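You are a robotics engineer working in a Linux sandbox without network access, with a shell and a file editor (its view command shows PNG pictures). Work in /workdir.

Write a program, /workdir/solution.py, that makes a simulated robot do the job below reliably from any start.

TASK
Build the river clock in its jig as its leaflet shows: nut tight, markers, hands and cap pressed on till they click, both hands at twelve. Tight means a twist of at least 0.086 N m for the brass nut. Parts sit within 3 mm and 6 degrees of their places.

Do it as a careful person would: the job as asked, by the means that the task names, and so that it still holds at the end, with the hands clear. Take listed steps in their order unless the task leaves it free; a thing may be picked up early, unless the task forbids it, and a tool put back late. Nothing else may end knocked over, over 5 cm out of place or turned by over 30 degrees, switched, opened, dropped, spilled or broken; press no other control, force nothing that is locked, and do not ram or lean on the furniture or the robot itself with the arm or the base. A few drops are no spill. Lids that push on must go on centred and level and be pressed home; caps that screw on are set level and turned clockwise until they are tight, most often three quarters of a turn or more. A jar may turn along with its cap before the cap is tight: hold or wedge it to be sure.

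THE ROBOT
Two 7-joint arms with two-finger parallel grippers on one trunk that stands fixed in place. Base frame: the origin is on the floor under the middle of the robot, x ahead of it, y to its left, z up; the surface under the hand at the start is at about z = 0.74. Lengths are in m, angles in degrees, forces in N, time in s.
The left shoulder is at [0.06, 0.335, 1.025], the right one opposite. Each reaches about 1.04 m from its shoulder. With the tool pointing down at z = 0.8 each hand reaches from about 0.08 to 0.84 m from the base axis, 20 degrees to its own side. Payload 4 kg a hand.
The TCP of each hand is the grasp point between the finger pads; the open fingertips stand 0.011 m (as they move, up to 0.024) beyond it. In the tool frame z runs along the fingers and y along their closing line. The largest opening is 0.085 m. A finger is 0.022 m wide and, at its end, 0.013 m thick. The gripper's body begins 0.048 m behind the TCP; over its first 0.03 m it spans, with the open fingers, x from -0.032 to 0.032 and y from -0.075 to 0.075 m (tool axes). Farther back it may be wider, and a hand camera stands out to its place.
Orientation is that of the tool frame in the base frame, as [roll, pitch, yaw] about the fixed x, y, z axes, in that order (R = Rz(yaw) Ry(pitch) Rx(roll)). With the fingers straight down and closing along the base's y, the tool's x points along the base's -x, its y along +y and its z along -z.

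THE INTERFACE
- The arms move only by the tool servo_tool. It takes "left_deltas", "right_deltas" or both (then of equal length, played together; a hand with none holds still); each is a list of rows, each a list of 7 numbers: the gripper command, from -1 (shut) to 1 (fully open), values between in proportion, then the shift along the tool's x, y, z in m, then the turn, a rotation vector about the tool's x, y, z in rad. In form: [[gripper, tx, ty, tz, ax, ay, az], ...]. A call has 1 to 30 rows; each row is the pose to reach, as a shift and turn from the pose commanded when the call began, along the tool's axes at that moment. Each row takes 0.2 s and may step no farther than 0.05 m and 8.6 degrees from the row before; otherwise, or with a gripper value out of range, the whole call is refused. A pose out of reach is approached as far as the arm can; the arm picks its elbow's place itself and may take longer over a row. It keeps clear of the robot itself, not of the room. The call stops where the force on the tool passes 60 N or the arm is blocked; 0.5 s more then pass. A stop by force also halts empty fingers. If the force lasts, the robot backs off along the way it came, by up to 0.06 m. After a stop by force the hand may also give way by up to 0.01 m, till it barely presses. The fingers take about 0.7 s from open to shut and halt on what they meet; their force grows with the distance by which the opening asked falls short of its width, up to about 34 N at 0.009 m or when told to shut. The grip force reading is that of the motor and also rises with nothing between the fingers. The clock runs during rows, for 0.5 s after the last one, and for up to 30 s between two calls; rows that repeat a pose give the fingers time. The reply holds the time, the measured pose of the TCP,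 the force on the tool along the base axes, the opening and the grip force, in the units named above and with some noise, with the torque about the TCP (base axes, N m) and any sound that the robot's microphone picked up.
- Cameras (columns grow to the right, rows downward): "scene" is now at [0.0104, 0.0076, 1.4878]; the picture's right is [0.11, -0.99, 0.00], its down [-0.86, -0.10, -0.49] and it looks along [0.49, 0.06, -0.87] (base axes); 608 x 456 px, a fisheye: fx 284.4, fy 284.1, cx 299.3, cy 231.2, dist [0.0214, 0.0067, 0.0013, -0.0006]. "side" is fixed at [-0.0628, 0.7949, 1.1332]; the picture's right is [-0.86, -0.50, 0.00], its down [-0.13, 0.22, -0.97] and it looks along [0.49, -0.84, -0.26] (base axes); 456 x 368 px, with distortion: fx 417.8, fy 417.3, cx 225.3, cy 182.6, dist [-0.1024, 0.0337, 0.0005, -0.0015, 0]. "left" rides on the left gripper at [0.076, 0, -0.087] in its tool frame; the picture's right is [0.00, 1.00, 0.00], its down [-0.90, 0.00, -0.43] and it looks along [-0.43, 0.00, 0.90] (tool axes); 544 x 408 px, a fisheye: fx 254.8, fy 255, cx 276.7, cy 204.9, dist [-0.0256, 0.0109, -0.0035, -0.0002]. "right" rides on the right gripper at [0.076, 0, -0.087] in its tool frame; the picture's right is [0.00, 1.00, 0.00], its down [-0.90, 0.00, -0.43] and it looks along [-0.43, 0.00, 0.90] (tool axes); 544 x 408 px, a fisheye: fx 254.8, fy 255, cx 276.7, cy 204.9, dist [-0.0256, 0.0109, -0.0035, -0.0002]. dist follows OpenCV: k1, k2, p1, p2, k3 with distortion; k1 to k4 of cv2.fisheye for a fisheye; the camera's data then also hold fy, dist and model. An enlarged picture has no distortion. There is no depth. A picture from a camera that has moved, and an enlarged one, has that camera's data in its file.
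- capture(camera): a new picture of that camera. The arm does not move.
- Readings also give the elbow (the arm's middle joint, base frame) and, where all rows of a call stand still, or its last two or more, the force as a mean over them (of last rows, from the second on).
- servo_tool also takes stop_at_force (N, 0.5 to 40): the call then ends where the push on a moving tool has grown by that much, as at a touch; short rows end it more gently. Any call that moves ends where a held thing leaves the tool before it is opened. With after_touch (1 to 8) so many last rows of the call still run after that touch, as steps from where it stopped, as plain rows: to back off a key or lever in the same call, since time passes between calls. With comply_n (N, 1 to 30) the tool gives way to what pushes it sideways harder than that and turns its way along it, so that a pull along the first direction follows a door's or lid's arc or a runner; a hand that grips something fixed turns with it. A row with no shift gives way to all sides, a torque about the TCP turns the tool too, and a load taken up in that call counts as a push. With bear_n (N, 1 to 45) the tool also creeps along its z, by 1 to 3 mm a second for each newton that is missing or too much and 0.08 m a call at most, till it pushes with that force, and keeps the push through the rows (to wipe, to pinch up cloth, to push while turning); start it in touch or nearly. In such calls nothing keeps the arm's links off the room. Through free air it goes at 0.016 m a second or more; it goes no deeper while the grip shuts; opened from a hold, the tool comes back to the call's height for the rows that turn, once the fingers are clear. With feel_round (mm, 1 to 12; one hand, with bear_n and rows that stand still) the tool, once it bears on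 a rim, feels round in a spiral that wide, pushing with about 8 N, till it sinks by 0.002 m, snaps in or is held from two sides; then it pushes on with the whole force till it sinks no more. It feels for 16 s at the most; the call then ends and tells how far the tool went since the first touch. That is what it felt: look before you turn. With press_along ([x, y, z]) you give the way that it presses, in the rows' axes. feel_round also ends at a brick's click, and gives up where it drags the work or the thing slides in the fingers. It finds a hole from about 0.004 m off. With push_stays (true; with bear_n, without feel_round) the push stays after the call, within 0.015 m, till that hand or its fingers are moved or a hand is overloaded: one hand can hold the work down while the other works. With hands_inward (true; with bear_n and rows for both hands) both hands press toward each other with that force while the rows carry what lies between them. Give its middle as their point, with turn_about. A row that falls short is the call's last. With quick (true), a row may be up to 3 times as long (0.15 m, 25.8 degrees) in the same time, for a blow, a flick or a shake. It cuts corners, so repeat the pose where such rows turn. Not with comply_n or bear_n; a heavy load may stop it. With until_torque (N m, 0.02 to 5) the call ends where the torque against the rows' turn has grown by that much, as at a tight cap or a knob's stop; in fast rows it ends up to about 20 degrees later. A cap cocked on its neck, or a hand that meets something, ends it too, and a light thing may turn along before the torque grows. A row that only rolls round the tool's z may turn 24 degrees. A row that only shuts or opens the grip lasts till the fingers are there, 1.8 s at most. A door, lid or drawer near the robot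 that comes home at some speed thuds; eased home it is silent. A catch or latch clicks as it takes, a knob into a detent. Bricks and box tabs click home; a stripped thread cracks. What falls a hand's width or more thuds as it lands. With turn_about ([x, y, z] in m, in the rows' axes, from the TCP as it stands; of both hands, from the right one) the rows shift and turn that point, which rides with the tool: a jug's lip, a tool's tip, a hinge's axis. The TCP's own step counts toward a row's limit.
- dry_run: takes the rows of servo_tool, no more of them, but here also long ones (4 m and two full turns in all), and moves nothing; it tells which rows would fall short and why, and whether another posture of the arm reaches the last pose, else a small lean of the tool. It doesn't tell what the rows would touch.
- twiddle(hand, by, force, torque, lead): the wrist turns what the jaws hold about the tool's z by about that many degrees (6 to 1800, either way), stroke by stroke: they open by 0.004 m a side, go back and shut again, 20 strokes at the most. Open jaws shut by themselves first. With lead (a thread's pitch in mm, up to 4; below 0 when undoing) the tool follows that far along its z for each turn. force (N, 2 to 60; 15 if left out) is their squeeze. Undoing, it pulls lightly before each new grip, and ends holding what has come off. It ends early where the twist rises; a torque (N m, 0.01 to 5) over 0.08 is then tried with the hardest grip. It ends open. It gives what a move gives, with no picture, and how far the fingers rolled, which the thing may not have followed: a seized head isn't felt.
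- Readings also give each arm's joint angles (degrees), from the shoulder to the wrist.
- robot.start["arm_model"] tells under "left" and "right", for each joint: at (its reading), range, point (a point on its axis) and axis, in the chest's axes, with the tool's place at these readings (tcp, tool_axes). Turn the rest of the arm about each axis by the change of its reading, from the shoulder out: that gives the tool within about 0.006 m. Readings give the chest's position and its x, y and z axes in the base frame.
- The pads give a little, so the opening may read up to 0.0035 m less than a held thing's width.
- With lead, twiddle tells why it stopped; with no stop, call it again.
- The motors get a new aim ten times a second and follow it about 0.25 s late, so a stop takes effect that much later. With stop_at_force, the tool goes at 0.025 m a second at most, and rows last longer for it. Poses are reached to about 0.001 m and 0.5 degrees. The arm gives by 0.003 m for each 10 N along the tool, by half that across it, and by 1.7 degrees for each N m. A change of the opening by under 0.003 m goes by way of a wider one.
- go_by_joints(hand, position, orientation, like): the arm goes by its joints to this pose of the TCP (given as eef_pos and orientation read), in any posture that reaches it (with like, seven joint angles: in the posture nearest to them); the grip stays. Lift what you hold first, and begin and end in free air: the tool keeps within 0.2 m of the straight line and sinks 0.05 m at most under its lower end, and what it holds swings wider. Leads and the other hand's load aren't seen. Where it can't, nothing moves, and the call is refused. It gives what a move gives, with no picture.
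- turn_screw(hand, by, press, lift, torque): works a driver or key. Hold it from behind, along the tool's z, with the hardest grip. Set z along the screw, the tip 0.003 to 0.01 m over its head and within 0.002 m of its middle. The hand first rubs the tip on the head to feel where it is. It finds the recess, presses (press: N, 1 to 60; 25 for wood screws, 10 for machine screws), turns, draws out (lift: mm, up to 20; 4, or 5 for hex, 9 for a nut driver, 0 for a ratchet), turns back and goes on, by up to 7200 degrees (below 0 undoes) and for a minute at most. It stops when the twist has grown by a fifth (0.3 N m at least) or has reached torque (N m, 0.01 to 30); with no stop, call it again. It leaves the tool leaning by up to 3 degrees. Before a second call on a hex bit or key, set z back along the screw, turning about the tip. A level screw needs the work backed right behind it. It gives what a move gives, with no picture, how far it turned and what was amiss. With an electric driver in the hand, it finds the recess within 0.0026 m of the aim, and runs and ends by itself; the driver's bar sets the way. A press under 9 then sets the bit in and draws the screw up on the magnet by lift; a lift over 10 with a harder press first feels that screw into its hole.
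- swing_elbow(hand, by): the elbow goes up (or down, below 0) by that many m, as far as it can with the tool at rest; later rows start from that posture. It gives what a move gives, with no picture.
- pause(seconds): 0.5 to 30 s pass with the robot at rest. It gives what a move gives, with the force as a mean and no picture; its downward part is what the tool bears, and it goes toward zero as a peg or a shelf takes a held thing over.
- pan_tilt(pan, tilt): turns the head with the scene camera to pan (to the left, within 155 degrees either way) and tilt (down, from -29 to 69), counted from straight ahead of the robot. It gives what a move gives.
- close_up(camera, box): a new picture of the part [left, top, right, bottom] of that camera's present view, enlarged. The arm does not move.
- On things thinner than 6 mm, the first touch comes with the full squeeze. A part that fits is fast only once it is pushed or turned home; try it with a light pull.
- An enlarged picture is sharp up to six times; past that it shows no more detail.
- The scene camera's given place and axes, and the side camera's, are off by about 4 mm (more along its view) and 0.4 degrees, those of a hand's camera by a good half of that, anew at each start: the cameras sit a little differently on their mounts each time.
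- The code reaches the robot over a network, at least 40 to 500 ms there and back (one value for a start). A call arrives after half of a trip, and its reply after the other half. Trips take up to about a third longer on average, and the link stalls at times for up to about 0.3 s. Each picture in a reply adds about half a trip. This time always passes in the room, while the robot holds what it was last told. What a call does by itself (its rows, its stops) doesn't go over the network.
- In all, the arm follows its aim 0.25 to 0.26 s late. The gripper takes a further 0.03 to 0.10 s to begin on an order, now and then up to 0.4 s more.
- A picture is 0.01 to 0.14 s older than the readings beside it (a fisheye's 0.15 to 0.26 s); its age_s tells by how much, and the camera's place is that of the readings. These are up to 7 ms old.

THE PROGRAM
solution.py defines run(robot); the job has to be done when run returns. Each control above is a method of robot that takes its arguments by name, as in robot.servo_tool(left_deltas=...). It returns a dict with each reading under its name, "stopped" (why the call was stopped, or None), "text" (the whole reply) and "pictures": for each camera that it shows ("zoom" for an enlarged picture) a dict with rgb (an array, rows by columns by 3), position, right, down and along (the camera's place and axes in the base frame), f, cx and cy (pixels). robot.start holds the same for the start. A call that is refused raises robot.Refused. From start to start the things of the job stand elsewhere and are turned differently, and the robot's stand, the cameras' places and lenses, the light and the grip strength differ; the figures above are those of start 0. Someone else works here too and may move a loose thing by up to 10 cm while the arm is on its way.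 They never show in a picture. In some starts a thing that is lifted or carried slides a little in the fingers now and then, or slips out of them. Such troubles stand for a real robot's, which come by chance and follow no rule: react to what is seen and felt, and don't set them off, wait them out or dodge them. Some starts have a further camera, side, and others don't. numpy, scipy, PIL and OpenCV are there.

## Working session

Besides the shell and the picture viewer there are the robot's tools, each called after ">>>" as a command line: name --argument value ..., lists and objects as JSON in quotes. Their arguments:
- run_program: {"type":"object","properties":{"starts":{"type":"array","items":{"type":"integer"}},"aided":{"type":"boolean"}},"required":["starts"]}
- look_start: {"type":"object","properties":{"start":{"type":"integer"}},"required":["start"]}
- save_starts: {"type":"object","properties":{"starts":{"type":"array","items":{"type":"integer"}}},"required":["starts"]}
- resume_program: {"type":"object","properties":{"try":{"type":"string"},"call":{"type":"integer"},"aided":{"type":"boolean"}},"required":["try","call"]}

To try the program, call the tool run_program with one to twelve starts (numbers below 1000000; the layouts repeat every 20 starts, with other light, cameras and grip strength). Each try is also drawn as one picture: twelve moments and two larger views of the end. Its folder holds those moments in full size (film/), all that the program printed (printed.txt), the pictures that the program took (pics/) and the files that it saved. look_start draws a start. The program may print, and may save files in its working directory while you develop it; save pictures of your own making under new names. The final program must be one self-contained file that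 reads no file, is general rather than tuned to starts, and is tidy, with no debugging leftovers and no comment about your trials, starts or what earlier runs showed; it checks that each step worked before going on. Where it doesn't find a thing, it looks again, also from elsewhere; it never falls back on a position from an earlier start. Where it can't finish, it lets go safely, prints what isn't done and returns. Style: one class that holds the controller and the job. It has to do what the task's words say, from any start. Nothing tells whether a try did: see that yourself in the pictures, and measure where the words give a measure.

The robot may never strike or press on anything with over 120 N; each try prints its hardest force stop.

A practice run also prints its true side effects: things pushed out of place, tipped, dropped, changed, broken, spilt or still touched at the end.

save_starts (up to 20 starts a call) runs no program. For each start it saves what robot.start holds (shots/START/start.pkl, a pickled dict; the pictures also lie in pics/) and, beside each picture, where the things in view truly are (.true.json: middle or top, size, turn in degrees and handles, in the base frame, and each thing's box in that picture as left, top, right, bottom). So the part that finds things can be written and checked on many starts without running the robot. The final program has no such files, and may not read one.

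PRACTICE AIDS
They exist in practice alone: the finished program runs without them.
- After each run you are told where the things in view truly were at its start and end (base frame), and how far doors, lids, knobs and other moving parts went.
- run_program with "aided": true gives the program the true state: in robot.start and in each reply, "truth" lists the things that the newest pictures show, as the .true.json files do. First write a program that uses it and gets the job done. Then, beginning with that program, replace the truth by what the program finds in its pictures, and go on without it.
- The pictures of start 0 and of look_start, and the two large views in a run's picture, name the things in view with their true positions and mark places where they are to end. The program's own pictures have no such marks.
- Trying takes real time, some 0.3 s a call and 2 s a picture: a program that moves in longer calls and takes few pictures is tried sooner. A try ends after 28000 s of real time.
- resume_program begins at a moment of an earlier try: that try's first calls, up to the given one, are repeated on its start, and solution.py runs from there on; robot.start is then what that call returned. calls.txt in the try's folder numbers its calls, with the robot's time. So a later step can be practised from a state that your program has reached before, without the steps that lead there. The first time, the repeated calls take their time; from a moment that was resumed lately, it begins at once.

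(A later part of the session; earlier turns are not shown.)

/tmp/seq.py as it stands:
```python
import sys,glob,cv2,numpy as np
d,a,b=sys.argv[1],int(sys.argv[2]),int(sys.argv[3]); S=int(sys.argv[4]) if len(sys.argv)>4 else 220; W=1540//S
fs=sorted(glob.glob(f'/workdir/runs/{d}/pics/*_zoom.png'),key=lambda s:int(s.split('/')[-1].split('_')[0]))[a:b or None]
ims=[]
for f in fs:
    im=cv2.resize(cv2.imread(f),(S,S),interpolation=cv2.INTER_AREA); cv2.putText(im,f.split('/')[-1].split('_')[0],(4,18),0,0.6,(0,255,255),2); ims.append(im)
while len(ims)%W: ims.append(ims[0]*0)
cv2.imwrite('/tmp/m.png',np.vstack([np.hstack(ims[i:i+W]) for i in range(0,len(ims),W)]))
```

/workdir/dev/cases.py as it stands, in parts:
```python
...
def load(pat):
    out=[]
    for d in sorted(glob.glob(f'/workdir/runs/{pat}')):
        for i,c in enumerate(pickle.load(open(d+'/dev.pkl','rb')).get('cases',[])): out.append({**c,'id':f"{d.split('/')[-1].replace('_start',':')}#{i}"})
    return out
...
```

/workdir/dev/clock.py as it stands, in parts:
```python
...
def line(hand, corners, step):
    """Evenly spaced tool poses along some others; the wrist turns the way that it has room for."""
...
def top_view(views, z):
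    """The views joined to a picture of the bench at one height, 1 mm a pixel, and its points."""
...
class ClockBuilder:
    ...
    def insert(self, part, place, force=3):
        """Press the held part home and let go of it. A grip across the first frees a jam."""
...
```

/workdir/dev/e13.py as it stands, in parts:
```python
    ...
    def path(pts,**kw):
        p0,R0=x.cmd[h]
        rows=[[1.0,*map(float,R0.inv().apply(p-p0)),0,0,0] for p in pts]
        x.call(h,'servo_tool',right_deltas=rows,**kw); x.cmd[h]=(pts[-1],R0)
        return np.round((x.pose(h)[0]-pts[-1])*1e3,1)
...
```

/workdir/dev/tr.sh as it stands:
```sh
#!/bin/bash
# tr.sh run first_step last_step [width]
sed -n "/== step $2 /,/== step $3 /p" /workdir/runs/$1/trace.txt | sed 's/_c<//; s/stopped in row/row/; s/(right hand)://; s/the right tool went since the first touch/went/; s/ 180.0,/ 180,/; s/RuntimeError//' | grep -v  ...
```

View /tmp/m.png

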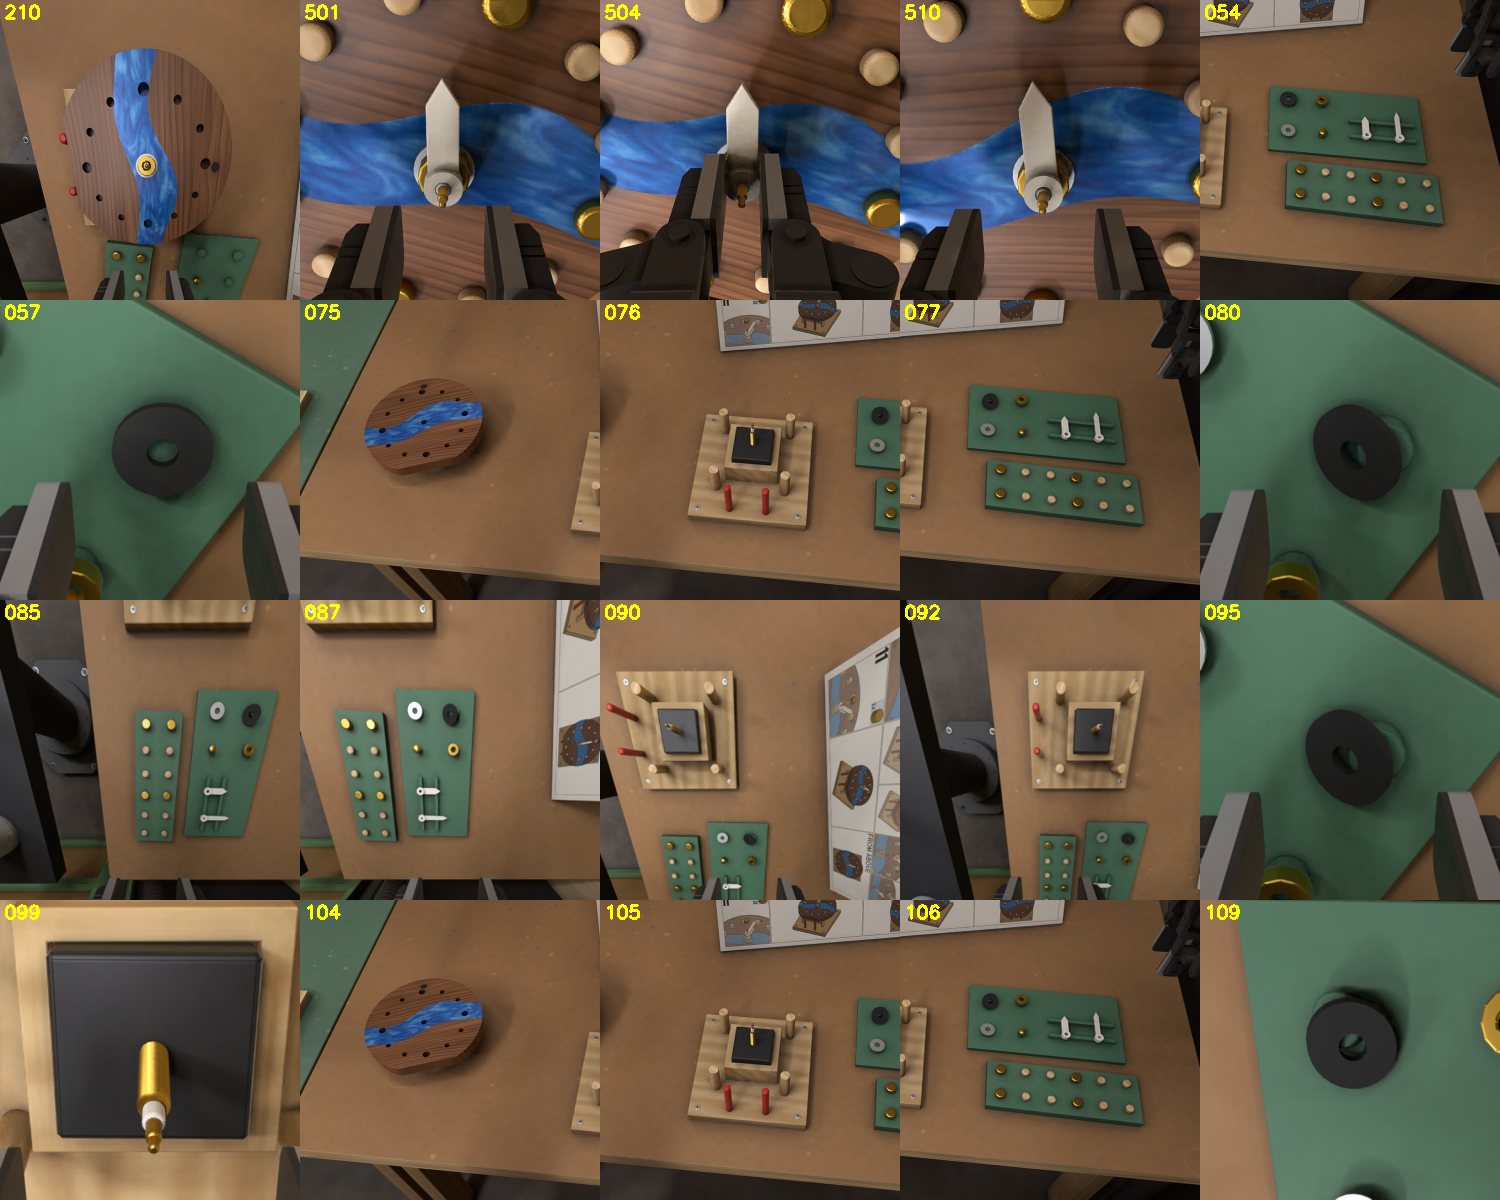

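```bash
cd /workdir; sed -n 48,68p runs/051_start2018/calls.txt | tr '\n' ';'; echo; sed -n 46,62p runs/051_start2019/calls.txt | tr '\n' ';'; echo; dev/tr.sh 050_start48 6 7 170 | sed -n 1,75p
```

```text
48 102.9 s servo_tool;49 104.0 s go_by_joints;50 106.0 s servo_tool;51 107.1 s go_by_joints;52 109.2 s servo_tool;53 110.2 s go_by_joints;54 112.3 s servo_tool;55 113.8 s servo_tool;56 115.0 s servo_tool;57 117.7 s servo_tool;58 118.9 s go_by_joints;59 121.1 s servo_tool;60 121.5 s close_up;61 122.0 s close_up;62 122.5 s close_up;63 129.5 s servo_tool;64 130.0 s close_up;65 132.8 s servo_tool;66 133.9 s go_by_joints;67 137.4 s servo_tool;68 137.8 s close_up;
46 77.0 s servo_tool;47 78.0 s servo_tool;48 79.3 s servo_tool;49 80.1 s go_by_joints;50 85.1 s servo_tool;51 85.2 s close_up;52 86.9 s servo_tool;53 90.5 s servo_tool;54 91.4 s go_by_joints;55 95.0 s servo_tool;56 95.9 s go_by_joints;57 99.5 s servo_tool;58 100.4 s go_by_joints;59 101.4 s servo_tool;60 103.0 s servo_tool;61 103.8 s go_by_joints;62 105.5 s servo_tool;
== step 6 steel washer after call 105
106 t214.5 settle<travel r [563.7 -114.7 814.4] 180,0.0,120.1 F[-0.4 0.2 0.5] op34.2
107 t215.6 settle<travel r [565.4 -113.0 809.9] 179.9,0.0,120.1 F[-0.1 0.2 0.2] op34.2
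    FIT#35 see<grasp score 0.61 at [568.5 -114.8 756.0] yaw 120.0 d [3.5 0.2 0.0] 0.0
109 t218.7 settle<descend r [566.8 -114.3 775.9] 180,0.0,120.1 F[0.1 0.4 0.6] op34.2
111 t221.5 settle<descend r [566.4 -113.4 775.0] 180,0.0,120.1 F[1.2 0.6 -0.3] op34.2
113 t224.3 settle<descend r [568.9 -115.5 776.5] 179.9,0.0,120.1 F[0.3 -0.3 -0.5] op34.2
115 t227.1 settle<descend r [567.7 -115.9 775.8] 179.9,0.0,120.1 F[-0.4 0.1 0.3] op34.2
116 t228.4 grip<take r [567.7 -115.9 775.9] 179.9,0.0,120.1 F[0.7 -0.3 -0.5] op22.5
    DROP at [534.2 -53.4 847.9]
119 t233.7 settle<bring r [526.4 -38.6 884.9] 179.9,0.0,89.7 F[0.7 0.8 -0.3] op30.0
!!  steel washer ('forced drop')
125 t242.2 settle<travel r [465.8 70.0 887.0] 180.1,-0.1,90.1 F[0.3 0.3 0.6] op43.0
    FIT#36 see<see_seated score 0.11 at [465.3 63.9 826.0] yaw 90.0 d [-0.3 -5.9 0.0] 0.0
    TUMBLED#0 STEEL ev 122 score 0.85 guess [530.6 -52.1 747.0] at [535.7 -52.4 743.2] yaw 0 tilt 0 roll 0
    PLAN cost 0 yaw 105 lean -0 later 0 tips [535.7 -52.4 740.0] plain True thin True ground 0.740
137 t264.8 settle<travel r [535.8 -51.6 793.7] 180,0.1,105.2 F[-1.0 -1.0 -0.1] op33.8
    FIT#37 see<grasp score 0.56 at [535.5 -52.1 740.0] yaw 105.0 d [-0.3 0.3 0.0] 0.0
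139 t267.9 settle<descend r [535.7 -51.6 762.4] 180,0.1,105.2 F[-0.2 0.5 0.7] op33.8 row 6  touch
141 t271.0 settle<grasp r [534.5 -49.5 770.7] 180,-10.1,104.8 F[-0.4 0.9 0.0] op33.8
142 t274.6 bear<pinch r [534.1 -49.4 764.7] 180,-10.0,104.8 F[-2.6 -2.6 8.0] op34.2
144 t276.4 shift<pinch r [534.1 -49.5 764.7] 180,-10.1,104.8 F[-1.0 -0.4 6.1] op33.8
145 t277.5 grip<take r [536.2 -49.1 765.9] 180,-10.0,104.8 F[-2.0 -0.2 7.6] op21.3
    DROP at [526.1 -34.2 890.9]
148 t283.1 settle<bring r [499.5 9.8 891.6] 179.7,-10.0,90.2 F[-0.3 0.4 0.5] op28.8 heard: thud
!!  steel washer ('forced drop')
153 t290.1 settle<travel r [465.2 68.2 888.2] 180.3,-0.1,90.0 F[0.9 -0.2 0.6] op43.2
    FIT#38 see<see_seated score 0.08 at [465.8 69.3 826.0] yaw 90.0 d [0.3 -0.6 0.0] 0.0
    TUMBLED#1 STEEL ev 181 score 0.92 guess [525.6 -50.6 747.0] at [531.0 -50.8 741.6] yaw 4 tilt -6 roll 0
    PLAN cost 2 yaw 109 lean -0 later 2 tips [531.0 -50.8 740.0] plain True thin True ground 0.740
165 t315.3 settle<travel r [530.6 -52.2 796.8] 179.9,-0.1,109.1 F[-0.1 0.2 -0.8] op34.0
    FIT#39 see<grasp score 0.56 at [531.4 -51.0 740.0] yaw 109.0 d [0.3 -0.2 0.0] 0.0
167 t318.5 settle<descend r [531.2 -50.0 764.1] 180,-0.1,109.1 F[-0.4 -0.4 0.6] op34.0 row 6  touch
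169 t321.5 settle<grasp r [531.6 -47.8 770.9] 180.2,-9.9,108.9 F[-0.5 0.1 0.1] op34.0
170 t325.2 bear<pinch r [529.9 -47.5 765.2] 180.1,-9.8,108.9 F[-2.1 -0.9 6.6] op34.1
172 t327.1 shift<pinch r [530.6 -48.5 764.7] 180.1,-9.9,108.9 F[-1.2 -1.1 4.8] op34.0
173 t332.8 grip<take r [530.9 -47.2 767.1] 179.6,-9.8,109.0 F[-1.1 -0.8 7.9] op16.6
174 t334.2 grip<take r [530.8 -47.3 767.2] 179.6,-9.8,109.0 F[-1.3 1.1 -0.7] op34.2
!!  steel washer ('the fingers missed it')
    TUMBLED#2 STEEL ev 204 score 0.89 guess [531.0 -50.8 741.6] at [532.4 -49.7 743.9] yaw -4 tilt 6 roll 0
    PLAN cost 9 yaw 131 lean -0 later -4 tips [532.4 -49.7 740.0] plain True thin True ground 0.740
182 t355.2 settle<travel r [530.5 -49.0 796.0] 179.9,-0.1,130.8 F[-0.1 0.1 0.7] op34.5
    FIT#40 see<grasp score 0.50 at [531.9 -49.3 740.0] yaw 131.0 d [-0.4 0.4 0.0] 0.0
184 t358.3 settle<descend r [531.3 -49.0 763.0] 179.9,-0.1,130.8 F[0.0 -0.1 0.9] op34.5 row 6  touch
186 t361.4 settle<grasp r [528.5 -46.7 770.2] 180.1,-9.7,130.9 F[-0.1 -0.5 0.2] op34.5
187 t365.0 bear<pinch r [530.7 -45.8 764.1] 180,-9.7,130.9 F[-2.2 -1.5 8.4] op34.5
189 t366.8 shift<pinch r [531.8 -48.1 764.8] 180,-9.9,130.9 F[-2.8 -1.5 7.0] op34.5
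190 t368.4 grip<take r [533.0 -47.3 766.8] 180.1,-9.5,130.6 F[0.5 0.2 1.4] op16.6 row 1  the held thing left the tool;  the measured one
191 t369.7 grip<take r [532.9 -47.4 766.6] 180.2,-9.5,130.6 F[0.4 0.0 -0.3] op16.6
192 t370.7 grip<take r [532.9 -47.4 766.6] 180.2,-9.5,130.6 F[0.0 0.8 -0.3] op34.4
!!  steel washer ('the fingers missed it')
    TUMBLED#3 STEEL ev 182 score 0.88 guess [532.4 -49.7 743.9] at [532.7 -49.3 741.7] yaw 0 tilt 6 roll 0
    PLAN cost 3 yaw 120 lean -0 later -3 tips [532.7 -49.3 740.0] plain True thin True ground 0.740
200 t388.6 settle<travel r [532.8 -51.2 795.4] 180.1,0.1,119.7 F[1.0 -0.7 -0.1] op34.3
    FIT#41 see<grasp score 0.48 at [533.9 -50.1 740.0] yaw 120.0 d [1.3 -0.8 0.0] 0.0
202 t392.1 settle<descend r [534.0 -49.8 762.3] 180.1,0.1,119.7 F[-0.2 -0.6 1.1] op34.3 row 6  touch
204 t395.1 settle<grasp r [531.3 -47.9 768.7] 179.9,-9.6,120.0 F[-0.5 0.5 0.8] op34.3
205 t398.8 bear<pinch r [532.9 -47.2 764.7] 180,-9.6,119.9 F[-0.7 -0.7 7.7] op35.3
207 t400.6 shift<pinch r [532.5 -48.4 764.7] 180.1,-9.6,119.9 F[-1.3 -0.6 6.8] op34.5
208 t401.9 grip<take r [533.8 -47.7 766.9] 180,-9.7,119.9 F[-1.9 -1.1 11.2] op16.2
209 t403.9 grip<take r [533.5 -48.1 767.3] 180,-9.9,119.9 F[0.0 -0.4 -0.3] op34.2
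!!  steel washer ('the fingers missed it')
    TUMBLED#4 STEEL ev 147 score 0.86 guess [532.7 -49.3 741.7] at [533.7 -48.2 740.9] yaw 4 tilt 0 roll 0
    PLAN cost 41 yaw 94 lean -0 later 0 tips [534.2 -55.2 740.0] plain False thin True ground 0.740
217 t426.0 settle<travel r [534.6 -55.1 835.5] 180,0.0,94.0 F[0.1 -0.6 -0.2] op34.1
218 t429.1 pick_up<retrieve r [534.9 -56.1 777.1] 180.1,0.1,94.0 F[-1.0 -0.4 0.6] op34.1
219 t431.4 pick_up<retrieve r [534.5 -56.3 763.7] 180,0.0,94.0 F[-1.0 -1.0 3.6] op33.5
220 t435.1 bear<pinch r [534.7 -56.3 763.7] 180,0.0,94.0 F[-3.2 -2.0 8.8] op34.1
222 t436.9 shift<pinch r [534.9 -55.2 763.5] 180,0.0,94.0 F[1.2 -0.6 4.8] op34.1
223 t438.2 grip<take r [534.5 -54.5 766.3] 179.7,-0.2,94.0 F[-2.9 -1.2 9.2] op17.0
224 t439.7 grip<take r [534.4 -54.8 766.4] 179.7,-0.2,93.9 F[0.5 -0.1 -0.4] op34.1
225 t442.0 pick_up<retrieve r [533.5 -56.8 834.6] 180.2,-0.2,94.0 F[0.7 0.0 -0.1] op34.1
!!  steel washer ('the fingers missed it')
    TUMBLED#5 STEEL ev 183 score 0.88 guess [533.7 -48.2 740.9] at [536.0 -47.4 743.2] yaw 0 tilt 0 roll 0
    PLAN cost 41 yaw 105 lean 10 later 10 tips [534.1 -40.3 741.9] plain False thin True ground 0.740
```

```bash
cd /workdir; dev/tr.sh 050_start45 6 7 190 | grep -v "FIT#\|settle<travel" | sed -n 1,400p | grep -n "PLAN\|TUMBLED\|!!\|leant\|blocked\|pick_up\|DROP\|ELBOW" | tail -42
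```

```text
23:183 t456.9 pick_up<retrieve r [624.5 -125.2 785.6] 180,20.1,-93.9 F[0.3 -1.0 -0.1] op33.9
24:184 t459.6 pick_up<retrieve r [625.9 -120.5 773.4] 180.1,20.1,-93.9 F[0.1 -1.3 2.8] op34.1
29:191 t472.5 pick_up<retrieve r [622.2 -145.2 839.4] 180.1,20.2,-93.8 F[-0.8 -0.5 0.1] op16.0
30:!!  steel washer ('the right arm: row 3  the held thing left the tool; the commanded pose is now the measured one')
31:    TUMBLED#3 STEEL ev 232 score 0.86 guess [625.7 -91.2 747.0] at [628.1 -91.3 744.8] yaw 60 tilt 30 roll 0
32:    PLAN cost 404 yaw 210 lean -10 later -20 tips [622.6 -94.4 741.9] plain False thin True ground 0.740
33:209 t543.9 travel<pick_up r [608.4 -103.3 915.4] 179.9,0.2,-150.0 F[1.0 0.1 -0.1] op34.0
34:215 t555.2 pick_up<retrieve r [617.8 -99.3 780.7] 179.9,9.7,-150.0 F[0.0 0.2 0.4] op34.0 row 12  touch
35:216 t557.4 pick_up<retrieve r [608.2 -101.4 835.5] 180.1,10.1,-150.1 F[0.7 -0.2 -0.1] op34.0
36:!!  steel washer ('the fingers met something on their way down')
37:    TUMBLED#4 STEEL ev 214 score 0.85 guess [628.1 -91.3 744.8] at [628.1 -90.9 742.7] yaw 67 tilt 30 roll 0
38:    PLAN cost 420 yaw 187 lean -10 later -20 tips [621.8 -91.6 741.9] plain False thin True ground 0.740
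39:224 t606.1 travel<pick_up r [606.4 -93.3 914.6] 179.8,-0.1,-172.8 F[0.0 0.9 -0.2] op34.2
40:227 t613.5 pick_up<retrieve r [615.4 -92.9 777.3] 180,9.8,-172.9 F[-0.5 -0.7 0.1] op34.2
41:228 t615.6 pick_up<retrieve r [617.3 -92.3 773.2] 180,9.8,-172.9 F[-0.4 0.1 1.4] op34.2 row 6  touch
42:229 t618.0 pick_up<retrieve r [605.5 -94.5 835.0] 180,9.9,-172.9 F[-0.5 -0.1 -0.3] op34.2
43:!!  steel washer ('the fingers met something on their way down')
44:    TUMBLED#5 STEEL ev 185 score 0.81 guess [628.1 -90.9 742.7] at [626.2 -91.5 746.4] yaw 64 tilt 30 roll 0
45:    PLAN cost 416 yaw 199 lean -10 later -20 tips [620.2 -93.5 741.9] plain False thin True ground 0.740
46:237 t665.1 travel<pick_up r [604.5 -99.0 916.7] 179.9,-0.1,-161.0 F[-0.1 0.5 -0.2] op33.8
47:241 t674.8 pick_up<retrieve r [613.9 -94.8 777.9] 180.2,9.7,-161.0 F[-0.8 0.4 -0.6] op33.7
48:242 t677.0 pick_up<retrieve r [615.1 -95.9 772.1] 180.3,9.7,-161.1 F[-1.8 -0.4 1.3] op33.7 row 6  touch
49:243 t679.3 pick_up<retrieve r [603.1 -98.7 835.7] 180.2,9.9,-161.0 F[0.8 -0.5 0.1] op34.1
50:!!  steel washer ('the fingers met something on their way down')
51:    TUMBLED#6 STEEL ev 191 score 0.83 guess [626.2 -91.5 746.4] at [628.2 -90.6 743.5] yaw 67 tilt 30 roll 0
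52:    PLAN cost 453 yaw 217 lean -10 later -20 tips [623.2 -94.3 741.9] plain False thin True ground 0.740
53:251 t728.5 travel<pick_up r [610.7 -102.6 916.5] 179.9,-0.2,-143.2 F[0.1 0.9 -0.6] op33.6
54:257 t740.7 pick_up<retrieve r [619.0 -97.4 778.2] 180.2,10.0,-143.1 F[0.8 0.4 -0.4] op33.6 ELBOW [0.4479, -0.4027, 1.1778]
55:258 t742.8 pick_up<retrieve r [619.5 -97.7 772.6] 180.3,10.0,-143.1 F[-0.8 -0.1 0.9] op33.6 row 6  touch ELBOW [0.4467, -0.398, 1.1765]
56:259 t745.2 pick_up<retrieve r [609.9 -103.9 835.6] 180.2,10.1,-143.1 F[-0.2 0.5 0.2] op33.6 ELBOW [0.4285, -0.4081, 1.2146]
57:!!  steel washer ('the fingers met something on their way down')
58:    TUMBLED#7 STEEL ev 220 score 0.85 guess [628.2 -90.6 743.5] at [627.5 -89.3 745.3] yaw 53 tilt 24 roll 0
59:    PLAN cost 409 yaw -7 lean 50 later 63 tips [635.0 -90.2 748.4] plain False thin True ground 0.740
60:271 t799.1 travel<pick_up r [564.3 -81.2 915.0] 179.9,0.3,-6.9 F[-0.1 0.5 -1.3] op33.7
61:277 t811.5 pick_up<retrieve r [607.9 -85.5 769.1] 179.9,-50.0,-7.1 F[0.1 0.3 -0.1] op33.7
62:278 t813.2 pick_up<retrieve r [609.2 -87.7 770.7] 179.9,-50.0,-7.1 F[0.0 0.0 0.0] op33.9 row 4  touch
63:279 t815.6 pick_up<retrieve r [562.7 -81.5 809.1] 180,-50.0,-7.1 F[-0.4 0.1 1.1] op33.5
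64:!!  steel washer ('the fingers met something on their way down')
65:    TUMBLED#8 STEEL ev 225 score 0.85 guess [627.5 -89.3 745.3] at [629.6 -90.2 744.2] yaw 53 tilt 24 roll 0
66:    PLAN cost 427 yaw 38 lean 50 later 66 tips [635.5 -85.6 748.4] plain False thin True ground 0.740
67:290 t865.7 travel<pick_up r [579.3 -130.5 915.8] 180.4,0.1,38.0 F[0.2 0.3 0.2] op33.5
68:!!  steel washer ('the right arm: row 2  the arm was blocked (upper arm on something outside); the commanded pose is now the measured one')
```

```bash
cd /workdir; dev/tr.sh 050_start44 3 4 190 | grep "PLAN\|TUMBLED\|!!\|leant\|blocked\|DROP\|reach" | tail -16; echo; dev/tr.sh 050_start50 1 2 170 | tail -22
```

```text
    TUMBLED#6 RUBBER ev 331 score 0.83 guess [705.2 47.7 753.3] at [706.0 47.0 752.3] yaw 176 tilt 60 roll 0
    PLAN cost 3362 yaw 176 lean -20 later 40 tips [701.9 47.3 743.8] plain False thin True ground 0.740
194 t469.2 travel<pick_up r [661.6 45.2 913.8] 179.7,0.2,172.3 F[-1.3 0.5 -0.5] op39.6 right hand out of reach, approached as far as the arm can: row 13 (row 13: joint 4 at its end (1 is at 
!!  rubber washer ('the right arm: out of reach')
    TUMBLED#7 RUBBER ev 323 score 0.82 guess [706.0 47.0 752.3] at [705.2 46.9 753.2] yaw 176 tilt 60 roll 0
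    PLAN cost 3383 yaw 176 lean -20 later 40 tips [701.2 47.2 743.8] plain False thin True ground 0.740
199 t509.9 travel<pick_up r [660.2 44.9 915.3] 180,0.4,173.2 F[0.4 -0.5 -0.1] op39.3 right hand out of reach, approached as far as the arm can: row 13 (row 13: joint 4 at its end (1 is at th
!!  rubber washer ('the right arm: out of reach')
    TUMBLED#8 RUBBER ev 323 score 0.82 guess [705.2 46.9 753.2] at [704.8 46.9 751.9] yaw 176 tilt 60 roll 0
    PLAN cost 3409 yaw 176 lean -20 later 40 tips [700.6 47.2 743.8] plain False thin True ground 0.740
204 t550.3 travel<pick_up r [659.3 47.0 915.7] 179.6,-0.1,172.5 F[-0.3 0.1 0.0] op39.5 right hand out of reach, approached as far as the arm can: row 13 (row 13: joint 4 at its end (1 is at 
!!  rubber washer ('the right arm: out of reach')
    TUMBLED#9 RUBBER ev 329 score 0.83 guess [704.8 46.9 751.9] at [705.8 47.2 752.6] yaw 176 tilt 60 roll 0
    PLAN cost 3455 yaw 191 lean -20 later 39 tips [701.7 46.4 743.8] plain False thin True ground 0.740
209 t591.3 travel<pick_up r [665.6 38.8 914.3] 180,0.3,-171.1 F[0.3 0.7 0.8] op39.5 right hand out of reach, approached as far as the arm can: row 15 (row 15: joint 4 at its end (1 is at the
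!!  rubber washer ('the right arm: out of reach')

!!  movement ("it isn't to be seen")
    FIT#83 fit_dial<spot_dial score 0.29 at [555.2 266.8 808.0] yaw 0.0 d [-1.1 -2.2 0.0] 0.0
    FIT#84 fit_dial<spot_dial score 0.32 at [554.0 267.0 808.0] yaw 124.9 d [-1.2 0.2 0.0] 124.9
    FIT#85 spot_movement score 0.12 at [264.0 130.3 740.0] yaw -90.9 d [-13.5 -16.7 0.0] -0.9
    FIT#86 spot_movement score 0.19 at [256.1 470.1 740.0] yaw -90.0 d [-21.4 -9.4 0.0] -0.0
    FIT#87 spot_movement score 0.09 at [262.9 -157.9 740.0] yaw -88.8 d [-13.1 -12.9 0.0] 1.2
    FIT#88 fit_dial<spot_dial score 0.29 at [555.6 267.2 808.0] yaw 0.0 d [-0.8 -1.9 0.0] 0.0
    FIT#89 fit_dial<spot_dial score 0.31 at [553.9 267.2 808.0] yaw 4.9 d [-1.8 0.0 0.0] 4.9
    FIT#90 spot_movement score 0.11 at [264.2 139.0 740.0] yaw -91.5 d [-13.3 -9.0 0.0] -1.5
    FIT#91 spot_movement score 0.08 at [259.1 -124.9 740.0] yaw -79.4 d [-16.9 5.1 0.0] 10.6
    FIT#92 spot_movement score 0.19 at [256.1 470.9 740.0] yaw -90.0 d [-21.4 -8.6 0.0] 0.0
132 t288.6 settle<travel l [400.5 376.0 1051.3] 180,0.1,-89.9 F[-0.5 0.2 0.0] op75.0
134 t292.1 settle<travel l [569.6 375.3 1048.4] 180,0.1,-89.9 F[-0.1 -0.7 -1.3] op75.0
136 t295.5 settle<travel l [569.6 155.3 1048.2] 180,0.1,-89.9 F[0.1 -0.7 0.4] op75.0
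138 t298.8 settle<travel l [400.6 155.0 1049.0] 180,0.1,-89.9 F[0.5 0.7 0.2] op75.0
    FIT#93 fit_dial<spot_dial score 0.25 at [550.9 264.2 808.0] yaw 0.0 d [-3.8 -1.1 0.0] 0.0
    FIT#94 fit_dial<spot_dial score 0.36 at [550.9 263.7 808.0] yaw 35.5 d [0.0 -0.5 0.0] 35.5
    FIT#95 spot_movement score 0.24 at [273.0 244.5 740.0] yaw -90.0 d [-12.0 0.0 0.0] 0.0
    FIT#96 spot_movement score 0.23 at [273.4 102.9 740.0] yaw -89.4 d [-11.6 18.4 0.0] 0.6
    FIT#97 spot_movement score 0.22 at [273.0 -68.2 740.0] yaw -89.4 d [-12.0 15.8 0.0] 0.6
!!  movement ("it isn't to be seen")
== step 2 clearing the right hand after call 139
```

```bash
cd /workdir; ls shots | head -30 | tr '\n' ' '; python3 - <<'E'
import json,glob
f=glob.glob('/workdir/shots/0/**/*.true.json',recursive=True); print(f)
d=json.load(open([x for x in f if 'scene' in x][0])); 
th=d['things'] if isinstance(d,dict) else d
print([t['name'] for t in th]); print([k for k in d] if isinstance(d,dict) else '')
E
cat > /tmp/tops.py <<'E'
import sys,glob,json,cv2,numpy as np
sys.path.insert(0,'/workdir/dev'); import clock as C
from types import SimpleNamespace as NS
def view(f):
    j=json.load(open(f[:-4]+'.json')); return NS(rgb=cv2.imread(f)[...,::-1].copy(),f=j['f'],centre=np.array([j['cx'],j['cy']]),axes=np.array([j['right'],j['down'],j['along']]).T,origin=np.array(j['position']))
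if __name__=='__main__':
    ims=[]
    for d in sorted(glob.glob('/workdir/runs/047_*'))+sorted(glob.glob('/workdir/runs/051_*')):
        fs=sorted(glob.glob(d+'/pics/*_zoom.png'))[:3]
        pic,pts=C.top_view([view(f) for f in fs],C.BENCH)
        im=pic.clip(0,255).astype('u1')[::-1,::-1,::-1].copy()
        for x in (0.64,0.7): cv2.line(im,(0,int((0.78-x)*1000)),(1000,int((0.78-x)*1000)),(255,0,255),2)
        cv2.line(im,(640,0),(640,200),(255,0,255),2)
        ims.append(cv2.resize(im,(380,194),interpolation=cv2.INTER_AREA))
    cv2.imwrite('/tmp/m.png',np.vstack([np.hstack(ims[i:i+4]) for i in range(0,20,4)]))
E
python3 /tmp/tops.py
```

```text
0 1 10 11 12 13 14 15 16 17 18 19 2 3 4 5 6 7 8 9 ['/workdir/shots/0/pics/000_side.true.json', '/workdir/shots/0/pics/000_scene.true.json', '/workdir/shots/0/pics/000_right.true.json', '/workdir/shots/0/pics/000_left.true.json']
['clock movement', 'river dial', 'rubber washer', 'steel washer', 'brass hour marker', 'maple hour marker', 'maple hour marker', 'brass hour marker', 'maple hour marker', 'maple hour marker', 'brass hour marker', 'maple hour marker', 'maple hour marker', 'brass hour marker', 'maple hour marker', 'maple hour marker']
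['time_s', 'things']
```

View /tmp/m.png

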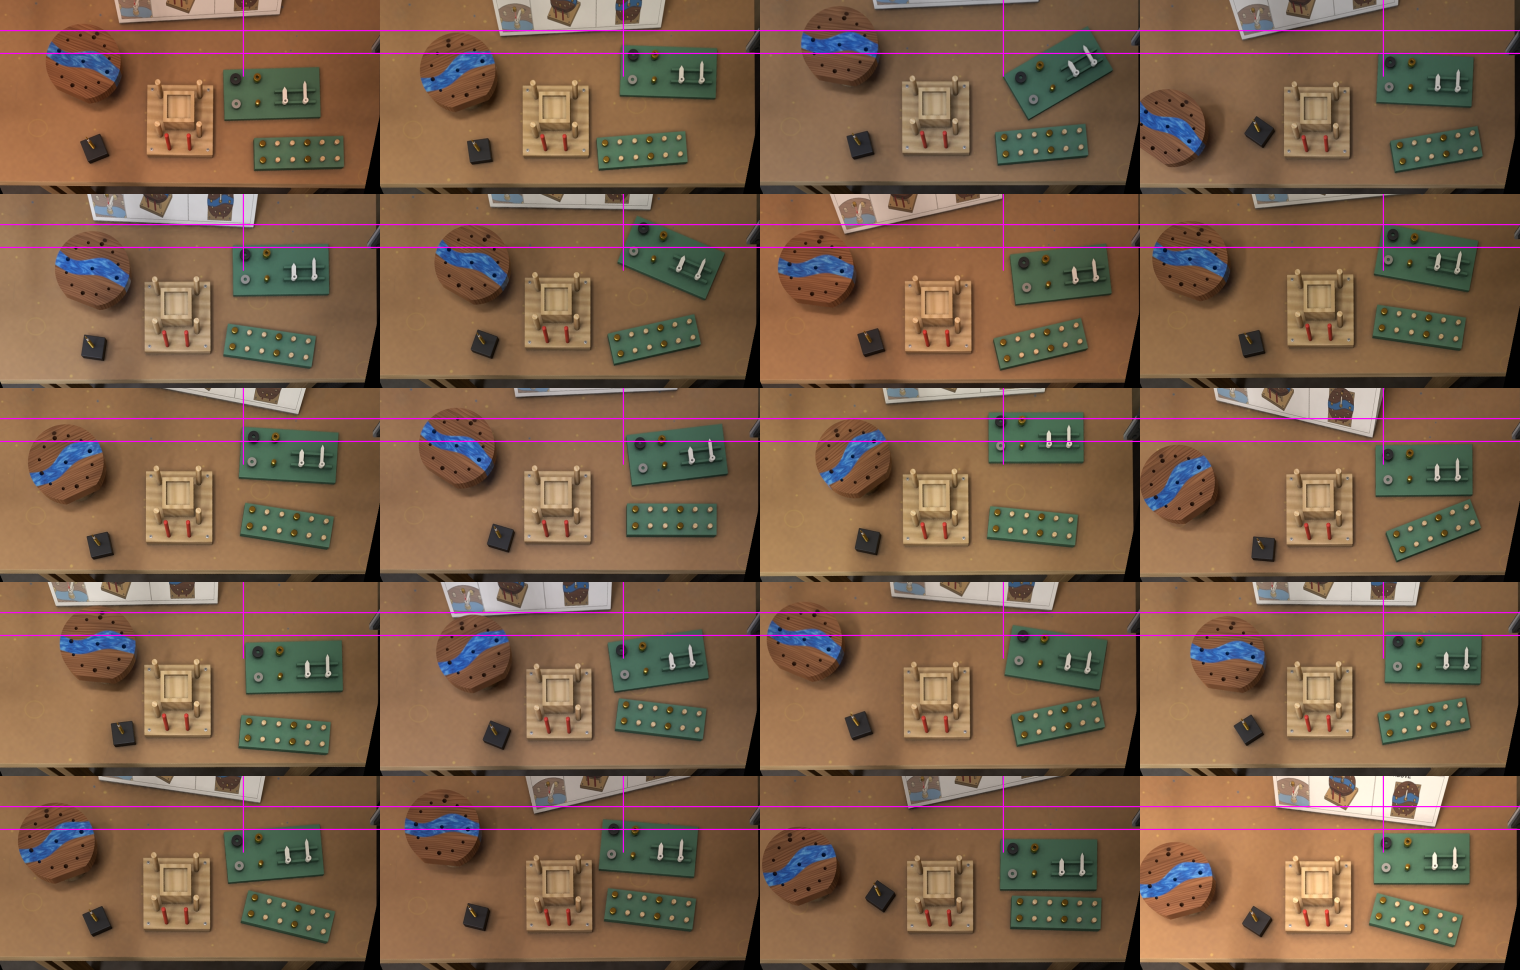

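```bash
cd /workdir; dev/tr.sh 050_start52 6 7 215 | sed -n 1,60p | cut -c1-215; echo; grep -n "left the tool" runs/050_start42/trace.txt | cut -c1-200
```

```text
== step 6 nut after call 104
107 t228.8 settle<travel r [581.7 -193.2 811.0] 180,-0.2,119.8 F[0.0 0.3 -0.5] op30.0
    FIT#34 see<grasp score 0.44 at [577.4 -189.8 756.0] yaw 120.0 d [-5.1 3.7 0.0] 0.0
109 t231.9 settle<descend r [576.7 -189.8 777.9] 180,-0.2,119.8 F[-0.3 -0.8 0.2] op30.0
110 t233.2 grip<take r [576.7 -189.9 777.7] 180,-0.2,119.8 F[0.0 0.8 0.3] op17.4
113 t241.2 settle<bring r [464.2 68.6 888.2] 180.1,-0.1,129.8 F[-0.4 -0.4 0.5] op17.4
114 t242.1 settle<bring r [464.2 68.6 888.2] 180.1,-0.1,129.8 F[0.3 0.9 0.2] op17.4
    FIT#35 see<straighten score 0.36 at [465.1 68.2 866.5] yaw 129.8 d [0.7 -0.1 0.0] 0.0
116 t244.2 lower<start_thread r [464.1 69.9 878.2] 180.1,-0.1,129.8 F[-0.1 0.7 -0.6] op17.4
117 t247.9 bear<lower r [463.5 68.8 860.0] 180.1,-0.1,129.8 F[-0.4 -0.1 0.0] op17.4
119 t252.6 bear<lower r [464.8 70.2 855.7] 179.7,0.1,129.8 F[0.1 1.8 4.4] op17.4
121 t270.8 bear<start_thread r [465.1 72.2 855.7] 180.7,0.5,129.4 F[-2.7 0.0 5.4] op17.4 went: [0.0013, 0.0014, -0.0003]
123 t276.8 start_thread<set_nut r [466.5 71.8 854.0] 179.8,-0.1,-10.2 F[-0.4 -4.8 3.3] op17.4
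125 t278.8 grip<start_thread r [466.4 71.6 855.0] 180.2,0.0,-10.1 F[-0.5 0.2 0.4] op26.5
127 t311.6 set_nut<timed r [465.2 69.7 854.0] 180.1,0.1,-10.3 F[0.1 -0.1 -0.6] op27.7 fingers rolled: 360.0 strokes: 4
129 t343.9 set_nut<timed r [465.5 69.9 855.8] 180,0.0,-10.1 F[-0.1 0.0 0.0] op27.7 fingers rolled: 360.0 strokes: 4
131 t376.1 set_nut<timed r [464.9 70.2 855.0] 179.8,0.2,-10.3 F[-0.7 0.4 0.4] op27.7 fingers rolled: 360.0 strokes: 4
133 t408.6 set_nut<timed r [464.8 70.5 854.5] 180,0.3,-9.8 F[-0.1 0.1 0.5] op27.7 fingers rolled: 360.0 strokes: 4
135 t440.6 set_nut<timed r [464.7 70.7 854.8] 180.5,0.0,-10.3 F[0.4 -0.2 -0.4] op27.7 fingers rolled: 360.0 strokes: 4
137 t472.5 set_nut<timed r [464.3 70.0 855.1] 180.4,0.1,-10.0 F[0.5 0.7 -0.3] op27.7 fingers rolled: 360.0 strokes: 4
139 t506.9 set_nut<timed r [465.2 70.1 861.4] 179.9,0.2,40.2 F[-0.8 -0.7 0.2] op5.1 fingers rolled: 310.0 strokes: 3 stopped: the grip shut on nothing
!!  nut ('the fingers lost it')
    TUMBLED#0 NUT ev 114 score 0.68 guess [465.5 68.8 835.5] at [465.7 69.7 830.8] yaw 7 tilt 24 roll 0
    PLAN cost 3 yaw 7 lean -0 later 24 tips [465.7 69.7 828.0] plain True thin False ground 0.828
151 t534.0 pick_up<retrieve r [466.5 69.6 865.0] 180.1,0.3,7.1 F[-0.3 0.3 -0.9] op30.1
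152 t536.3 pick_up<retrieve r [465.4 69.6 850.1] 180.1,0.2,7.1 F[-0.4 0.6 0.1] op30.1
153 t537.6 grip<take r [466.1 70.1 852.9] 180.3,0.0,7.2 F[-0.5 0.3 4.2] op18.9
155 t540.1 shift<comes_loose r [466.9 69.9 854.5] 180,0.1,7.2 F[-0.3 -0.4 -3.7] op18.9
156 t541.8 comes_loose<pick_up r [466.9 70.0 854.5] 180,0.1,7.2 F[0.2 -0.3 -4.2] op18.9
157 t543.3 comes_loose<pick_up r [466.0 70.2 853.0] 180,0.0,7.2 F[-0.3 -1.3 -1.4] op18.9
158 t544.4 grip<pick_up r [465.6 69.5 853.9] 180.1,0.0,7.2 F[-0.4 -0.8 -0.8] op29.3
159 t546.5 pick_up<retrieve r [464.1 70.0 921.2] 180.1,0.0,7.2 F[-0.2 1.1 -1.0] op29.3
    TUMBLED#1 NUT ev 106 score 0.69 guess [465.5 68.8 835.5] at [466.4 70.2 830.2] yaw 67 tilt 24 roll 0
    PLAN cost 1 yaw 67 lean -0 later 24 tips [466.4 70.2 828.0] plain True thin False ground 0.828
169 t570.4 pick_up<retrieve r [466.2 70.6 864.9] 180,0.0,67.2 F[0.5 0.7 -0.1] op29.3
170 t572.7 pick_up<retrieve r [466.8 69.9 849.6] 180,0.0,67.2 F[-0.6 0.5 -0.1] op29.3
171 t574.1 grip<take r [465.6 70.1 852.7] 180,-0.2,67.2 F[-1.4 1.6 2.7] op18.9
173 t576.5 shift<comes_loose r [464.6 69.6 853.8] 180.2,-0.1,67.1 F[-0.7 2.0 -4.7] op18.9
174 t578.2 comes_loose<pick_up r [466.1 69.8 854.8] 180,0.1,67.0 F[-0.8 -0.1 -2.7] op18.9
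175 t579.8 comes_loose<pick_up r [466.3 69.4 853.6] 180,0.2,67.0 F[-0.4 -0.3 -1.4] op18.9
176 t580.9 grip<pick_up r [466.2 69.3 853.6] 180,0.2,67.0 F[0.7 0.3 -0.5] op29.7
177 t583.0 pick_up<retrieve r [467.0 71.7 921.9] 180,0.1,67.0 F[-0.2 0.4 -0.2] op29.7
    TUMBLED#2 NUT ev 74 score 0.62 guess [465.5 68.8 835.5] at [465.5 69.7 830.3] yaw -8 tilt -6 roll 0
    PLAN cost 0 yaw 82 lean -0 later -0 tips [465.5 69.7 828.0] plain True thin False ground 0.828
186 t605.3 settle<travel r [466.2 70.8 882.2] 179.9,0.1,82.1 F[-0.2 0.7 -0.9] op29.7
    FIT#36 see<grasp score 0.36 at [466.4 69.6 828.0] yaw 82.0 d [0.7 -0.1 0.0] 0.0
188 t608.3 settle<descend r [466.6 69.3 851.0] 179.9,0.1,82.1 F[0.3 -1.3 0.0] op29.7
190 t611.2 settle<descend r [465.8 69.8 850.3] 179.9,0.1,82.1 F[0.7 0.2 0.4] op29.7
191 t612.5 grip<take r [466.1 69.7 851.9] 179.9,0.0,82.1 F[-1.0 0.2 2.7] op18.4
194 t618.1 settle<bring r [464.9 67.8 889.2] 180.2,0.1,129.6 F[0.2 -0.4 -3.9] op17.5
    FIT#37 see<straighten score 0.29 at [466.0 67.7 865.3] yaw 129.6 d [1.0 0.1 0.0] 0.0
196 t620.2 lower<start_thread r [465.0 70.7 881.5] 180.3,0.2,129.6 F[0.0 0.4 -3.5] op17.5
197 t623.9 bear<lower r [464.8 71.1 863.6] 180.3,0.0,129.6 F[0.1 -0.2 -2.5] op17.5
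199 t628.6 bear<lower r [464.8 69.6 860.9] 180.3,0.0,130.2 F[0.5 -0.3 -0.5] op17.5
201 t639.0 bear<start_thread r [459.5 73.1 858.8] 181.2,-0.1,131.1 F[-0.4 0.5 -1.6] op17.5 went: [-0.0051, 0.0034, -0.0022] row 15  it sank and bears again, or is held from two sides;  
203 t644.9 start_thread<set_nut r [459.4 72.7 858.6] 179.9,-0.2,-10.1 F[0.2 -1.6 1.1] op17.5
205 t646.9 grip<start_thread r [459.3 73.1 858.9] 180.2,-0.1,-10.0 F[-0.2 -0.2 -0.2] op26.7
207 t684.1 set_nut<timed r [460.8 70.3 862.1] 179.4,-0.3,-10.1 F[0.7 0.2 -0.2] op27.7 fingers rolled: 360.0 strokes: 4
209 t718.1 set_nut<timed r [463.1 69.5 861.4] 179.7,-0.1,-9.7 F[0.8 -1.3 -0.5] op27.7 fingers rolled: 360.0 strokes: 4
211 t754.9 set_nut<timed r [476.0 62.9 856.9] 179.9,-0.1,-140.1 F[0.2 -0.3 0.6] op27.4 fingers rolled: 360.0 strokes: 5

320:355 t701.4 rise<bring r [478.6 -5.3 855.9] 180.0,-9.8,127.2 F[-0.2 1.8 0.2] op16.2 stopped in row 4 (right hand): the held thing left the tool;  the measured one
321:!!  steel washer RuntimeError('the right arm: stopped in row 4 (right hand): the held thing left the tool; the commanded pose is now the measured one')
347:384 t752.8 rise<bring r [478.1 -7.6 854.3] 180.2,-10.0,179.9 F[-0.2 0.7 0.3] op15.2 stopped in row 3 (right hand): the held thing left the tool;  the measured one
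348:!!  steel washer RuntimeError('the right arm: stopped in row 3 (right hand): the held thing left the tool; the commanded pose is now the measured one')
```

```bash
cd /workdir; sed -n 314,375p runs/050_start42/trace.txt | grep -v "park\|CHANGES" | cut -c1-165; grep -n "to be seen" -B8 runs/050_start42/trace.txt | grep "TUMBLED\|!!" | cut -c1-160
```

```text
    FIT#47 see<grasp score 0.53 at [479.7 -6.9 826.0] yaw 127.0 d [0.4 -0.8 0.0] 0.0
348 t690.5 settle<descend r [479.5 -6.4 848.4] 180.0,0.2,127.0 F[-0.1 -0.2 0.4] op33.8 stopped in row 6 (right hand): touch
350 t693.3 settle<grasp r [479.2 -4.5 855.1] 180.0,-10.1,127.2 F[-0.2 -0.3 0.0] op33.8
351 t696.9 bear<pinch r [479.2 -3.6 850.9] 179.5,-9.9,127.2 F[-1.6 0.1 8.6] op34.3
353 t698.6 shift<pinch r [478.4 -3.0 850.2] 179.8,-10.1,127.1 F[-0.4 -0.7 5.6] op34.0
354 t700.1 grip<take r [479.2 -4.9 852.1] 179.9,-9.8,127.1 F[-1.5 -1.3 6.9] op20.8
355 t701.4 rise<bring r [478.6 -5.3 855.9] 180.0,-9.8,127.2 F[-0.2 1.8 0.2] op16.2 stopped in row 4 (right hand): the held thing left the tool;  the measured one
!!  steel washer RuntimeError('the right arm: stopped in row 4 (right hand): the held thing left the tool; the commanded pose is now the measured one')
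356 t703.0 rise<travel r [478.1 -4.2 914.6] 180.1,-9.8,127.0 F[0.4 -0.5 -1.4] op16.2
358 t705.6 lean<travel r [478.3 -5.5 915.0] 180.1,-0.1,127.1 F[0.4 0.7 1.0] op16.2
    DROP at [464.6 70.4 892.4]
359 t709.6 settle<travel r [463.2 68.6 888.4] 180.1,0.3,90.2 F[0.1 0.2 0.7] op23.9
360 t711.0 rise<settle r [464.5 70.9 908.3] 180.0,0.2,90.0 F[-0.6 -0.2 -0.7] op23.9
362 t712.8 grip<settle r [464.3 71.1 908.2] 180.1,0.2,90.0 F[-0.2 0.1 0.7] op0.1
!!  steel washer RuntimeError('forced drop')
363 t715.0 settle<see_seated r [464.9 70.2 889.1] 180.1,0.2,90.0 F[0.7 0.5 -0.1] op43.2
    FIT#48 see<see_seated score 0.10 at [464.8 64.2 826.0] yaw 90.0 d [0.2 -6.2 0.0] 0.0
371 t729.2 settle<travel r [427.3 -83.8 915.5] 180.0,-0.1,90.0 F[-0.2 0.8 0.7] op30.0
373 t732.0 settle<travel r [556.5 -85.3 913.7] 180.0,0.0,90.0 F[-0.3 -0.2 0.6] op30.0
    TUMBLED#23 STEEL ev 168 score 0.83 guess [477.3 -9.3 832.0] at [480.6 -5.2 828.4] yaw 90 tilt 12 roll 0
    PLAN cost 3 yaw 180 lean -0 later -0 tips [480.6 -5.2 826.0] plain True thin True ground 0.826
375 t739.6 settle<travel r [480.8 -6.1 881.5] 180.1,-0.2,-179.9 F[-0.2 -0.3 0.6] op34.1
    FIT#49 see<grasp score 0.56 at [480.6 -6.5 826.0] yaw 180.0 d [0.1 -1.0 0.0] 0.0
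377 t742.5 settle<descend r [479.9 -5.7 848.4] 180.1,-0.2,-179.9 F[-0.1 -0.2 0.3] op34.1 stopped in row 6 (right hand): touch
379 t745.4 settle<grasp r [477.1 -7.3 854.7] 179.9,-10.1,179.9 F[0.2 0.2 -0.2] op34.1
380 t749.0 bear<pinch r [477.6 -6.1 849.5] 179.6,-9.9,-179.9 F[-2.2 -0.6 8.5] op34.5
382 t750.6 shift<pinch r [477.8 -6.3 849.8] 179.7,-9.9,180.0 F[-2.1 -0.6 7.4] op34.2
383 t751.6 grip<take r [479.6 -3.6 853.8] 179.7,-9.7,-179.9 F[-0.7 1.7 8.8] op21.0
384 t752.8 rise<bring r [478.1 -7.6 854.3] 180.2,-10.0,179.9 F[-0.2 0.7 0.3] op15.2 stopped in row 3 (right hand): the held thing left the tool;  the measured one
!!  steel washer RuntimeError('the right arm: stopped in row 3 (right hand): the held thing left the tool; the commanded pose is now the measured one')
385 t754.4 rise<travel r [477.1 -7.5 915.0] 180.2,-10.0,179.9 F[-0.8 0.2 0.6] op15.2
387 t756.2 lean<travel r [478.6 -7.6 914.7] 180.1,0.1,180.0 F[-0.2 -0.4 0.5] op15.2
    DROP at [468.8 46.4 915.0]
388 t759.2 settle<travel r [466.4 63.1 915.6] 180.1,0.0,96.7 F[0.1 0.0 0.0] op23.3
389 t760.6 rise<settle r [464.9 63.3 935.0] 180.1,0.0,96.7 F[-0.2 0.0 0.0] op23.3
391 t762.6 grip<settle r [466.6 63.3 935.1] 180.1,0.0,96.7 F[0.4 -0.7 -0.1] op0.3
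!!  steel washer RuntimeError('forced drop')
== step 7 clearing the right hand after call 391
== step 8 clearing the left hand after call 392
279-    TUMBLED#18 STEEL ev 6 score 0.41 guess [401.5 190.4 747.0] at [393.2 156.5 754.5] yaw 90 tilt 96 roll 0
282-    TUMBLED#19 STEEL ev 54 score 0.38 guess [289.9 14.5 747.0] at [298.8 28.0 752.7] yaw 4 tilt 90 roll 0
285-    TUMBLED#20 STEEL ev 54 score 0.42 guess [291.5 -11.2 747.0] at [296.0 9.6 742.5] yaw 195 tilt 72 roll 0
286:!!  steel washer RuntimeError("it isn't to be seen")
```

```bash
cd /workdir; python3 /tmp/seq.py 050_start50 -7 0 380; cp /tmp/m.png /tmp/m50.png
```

```text
(no output)
```

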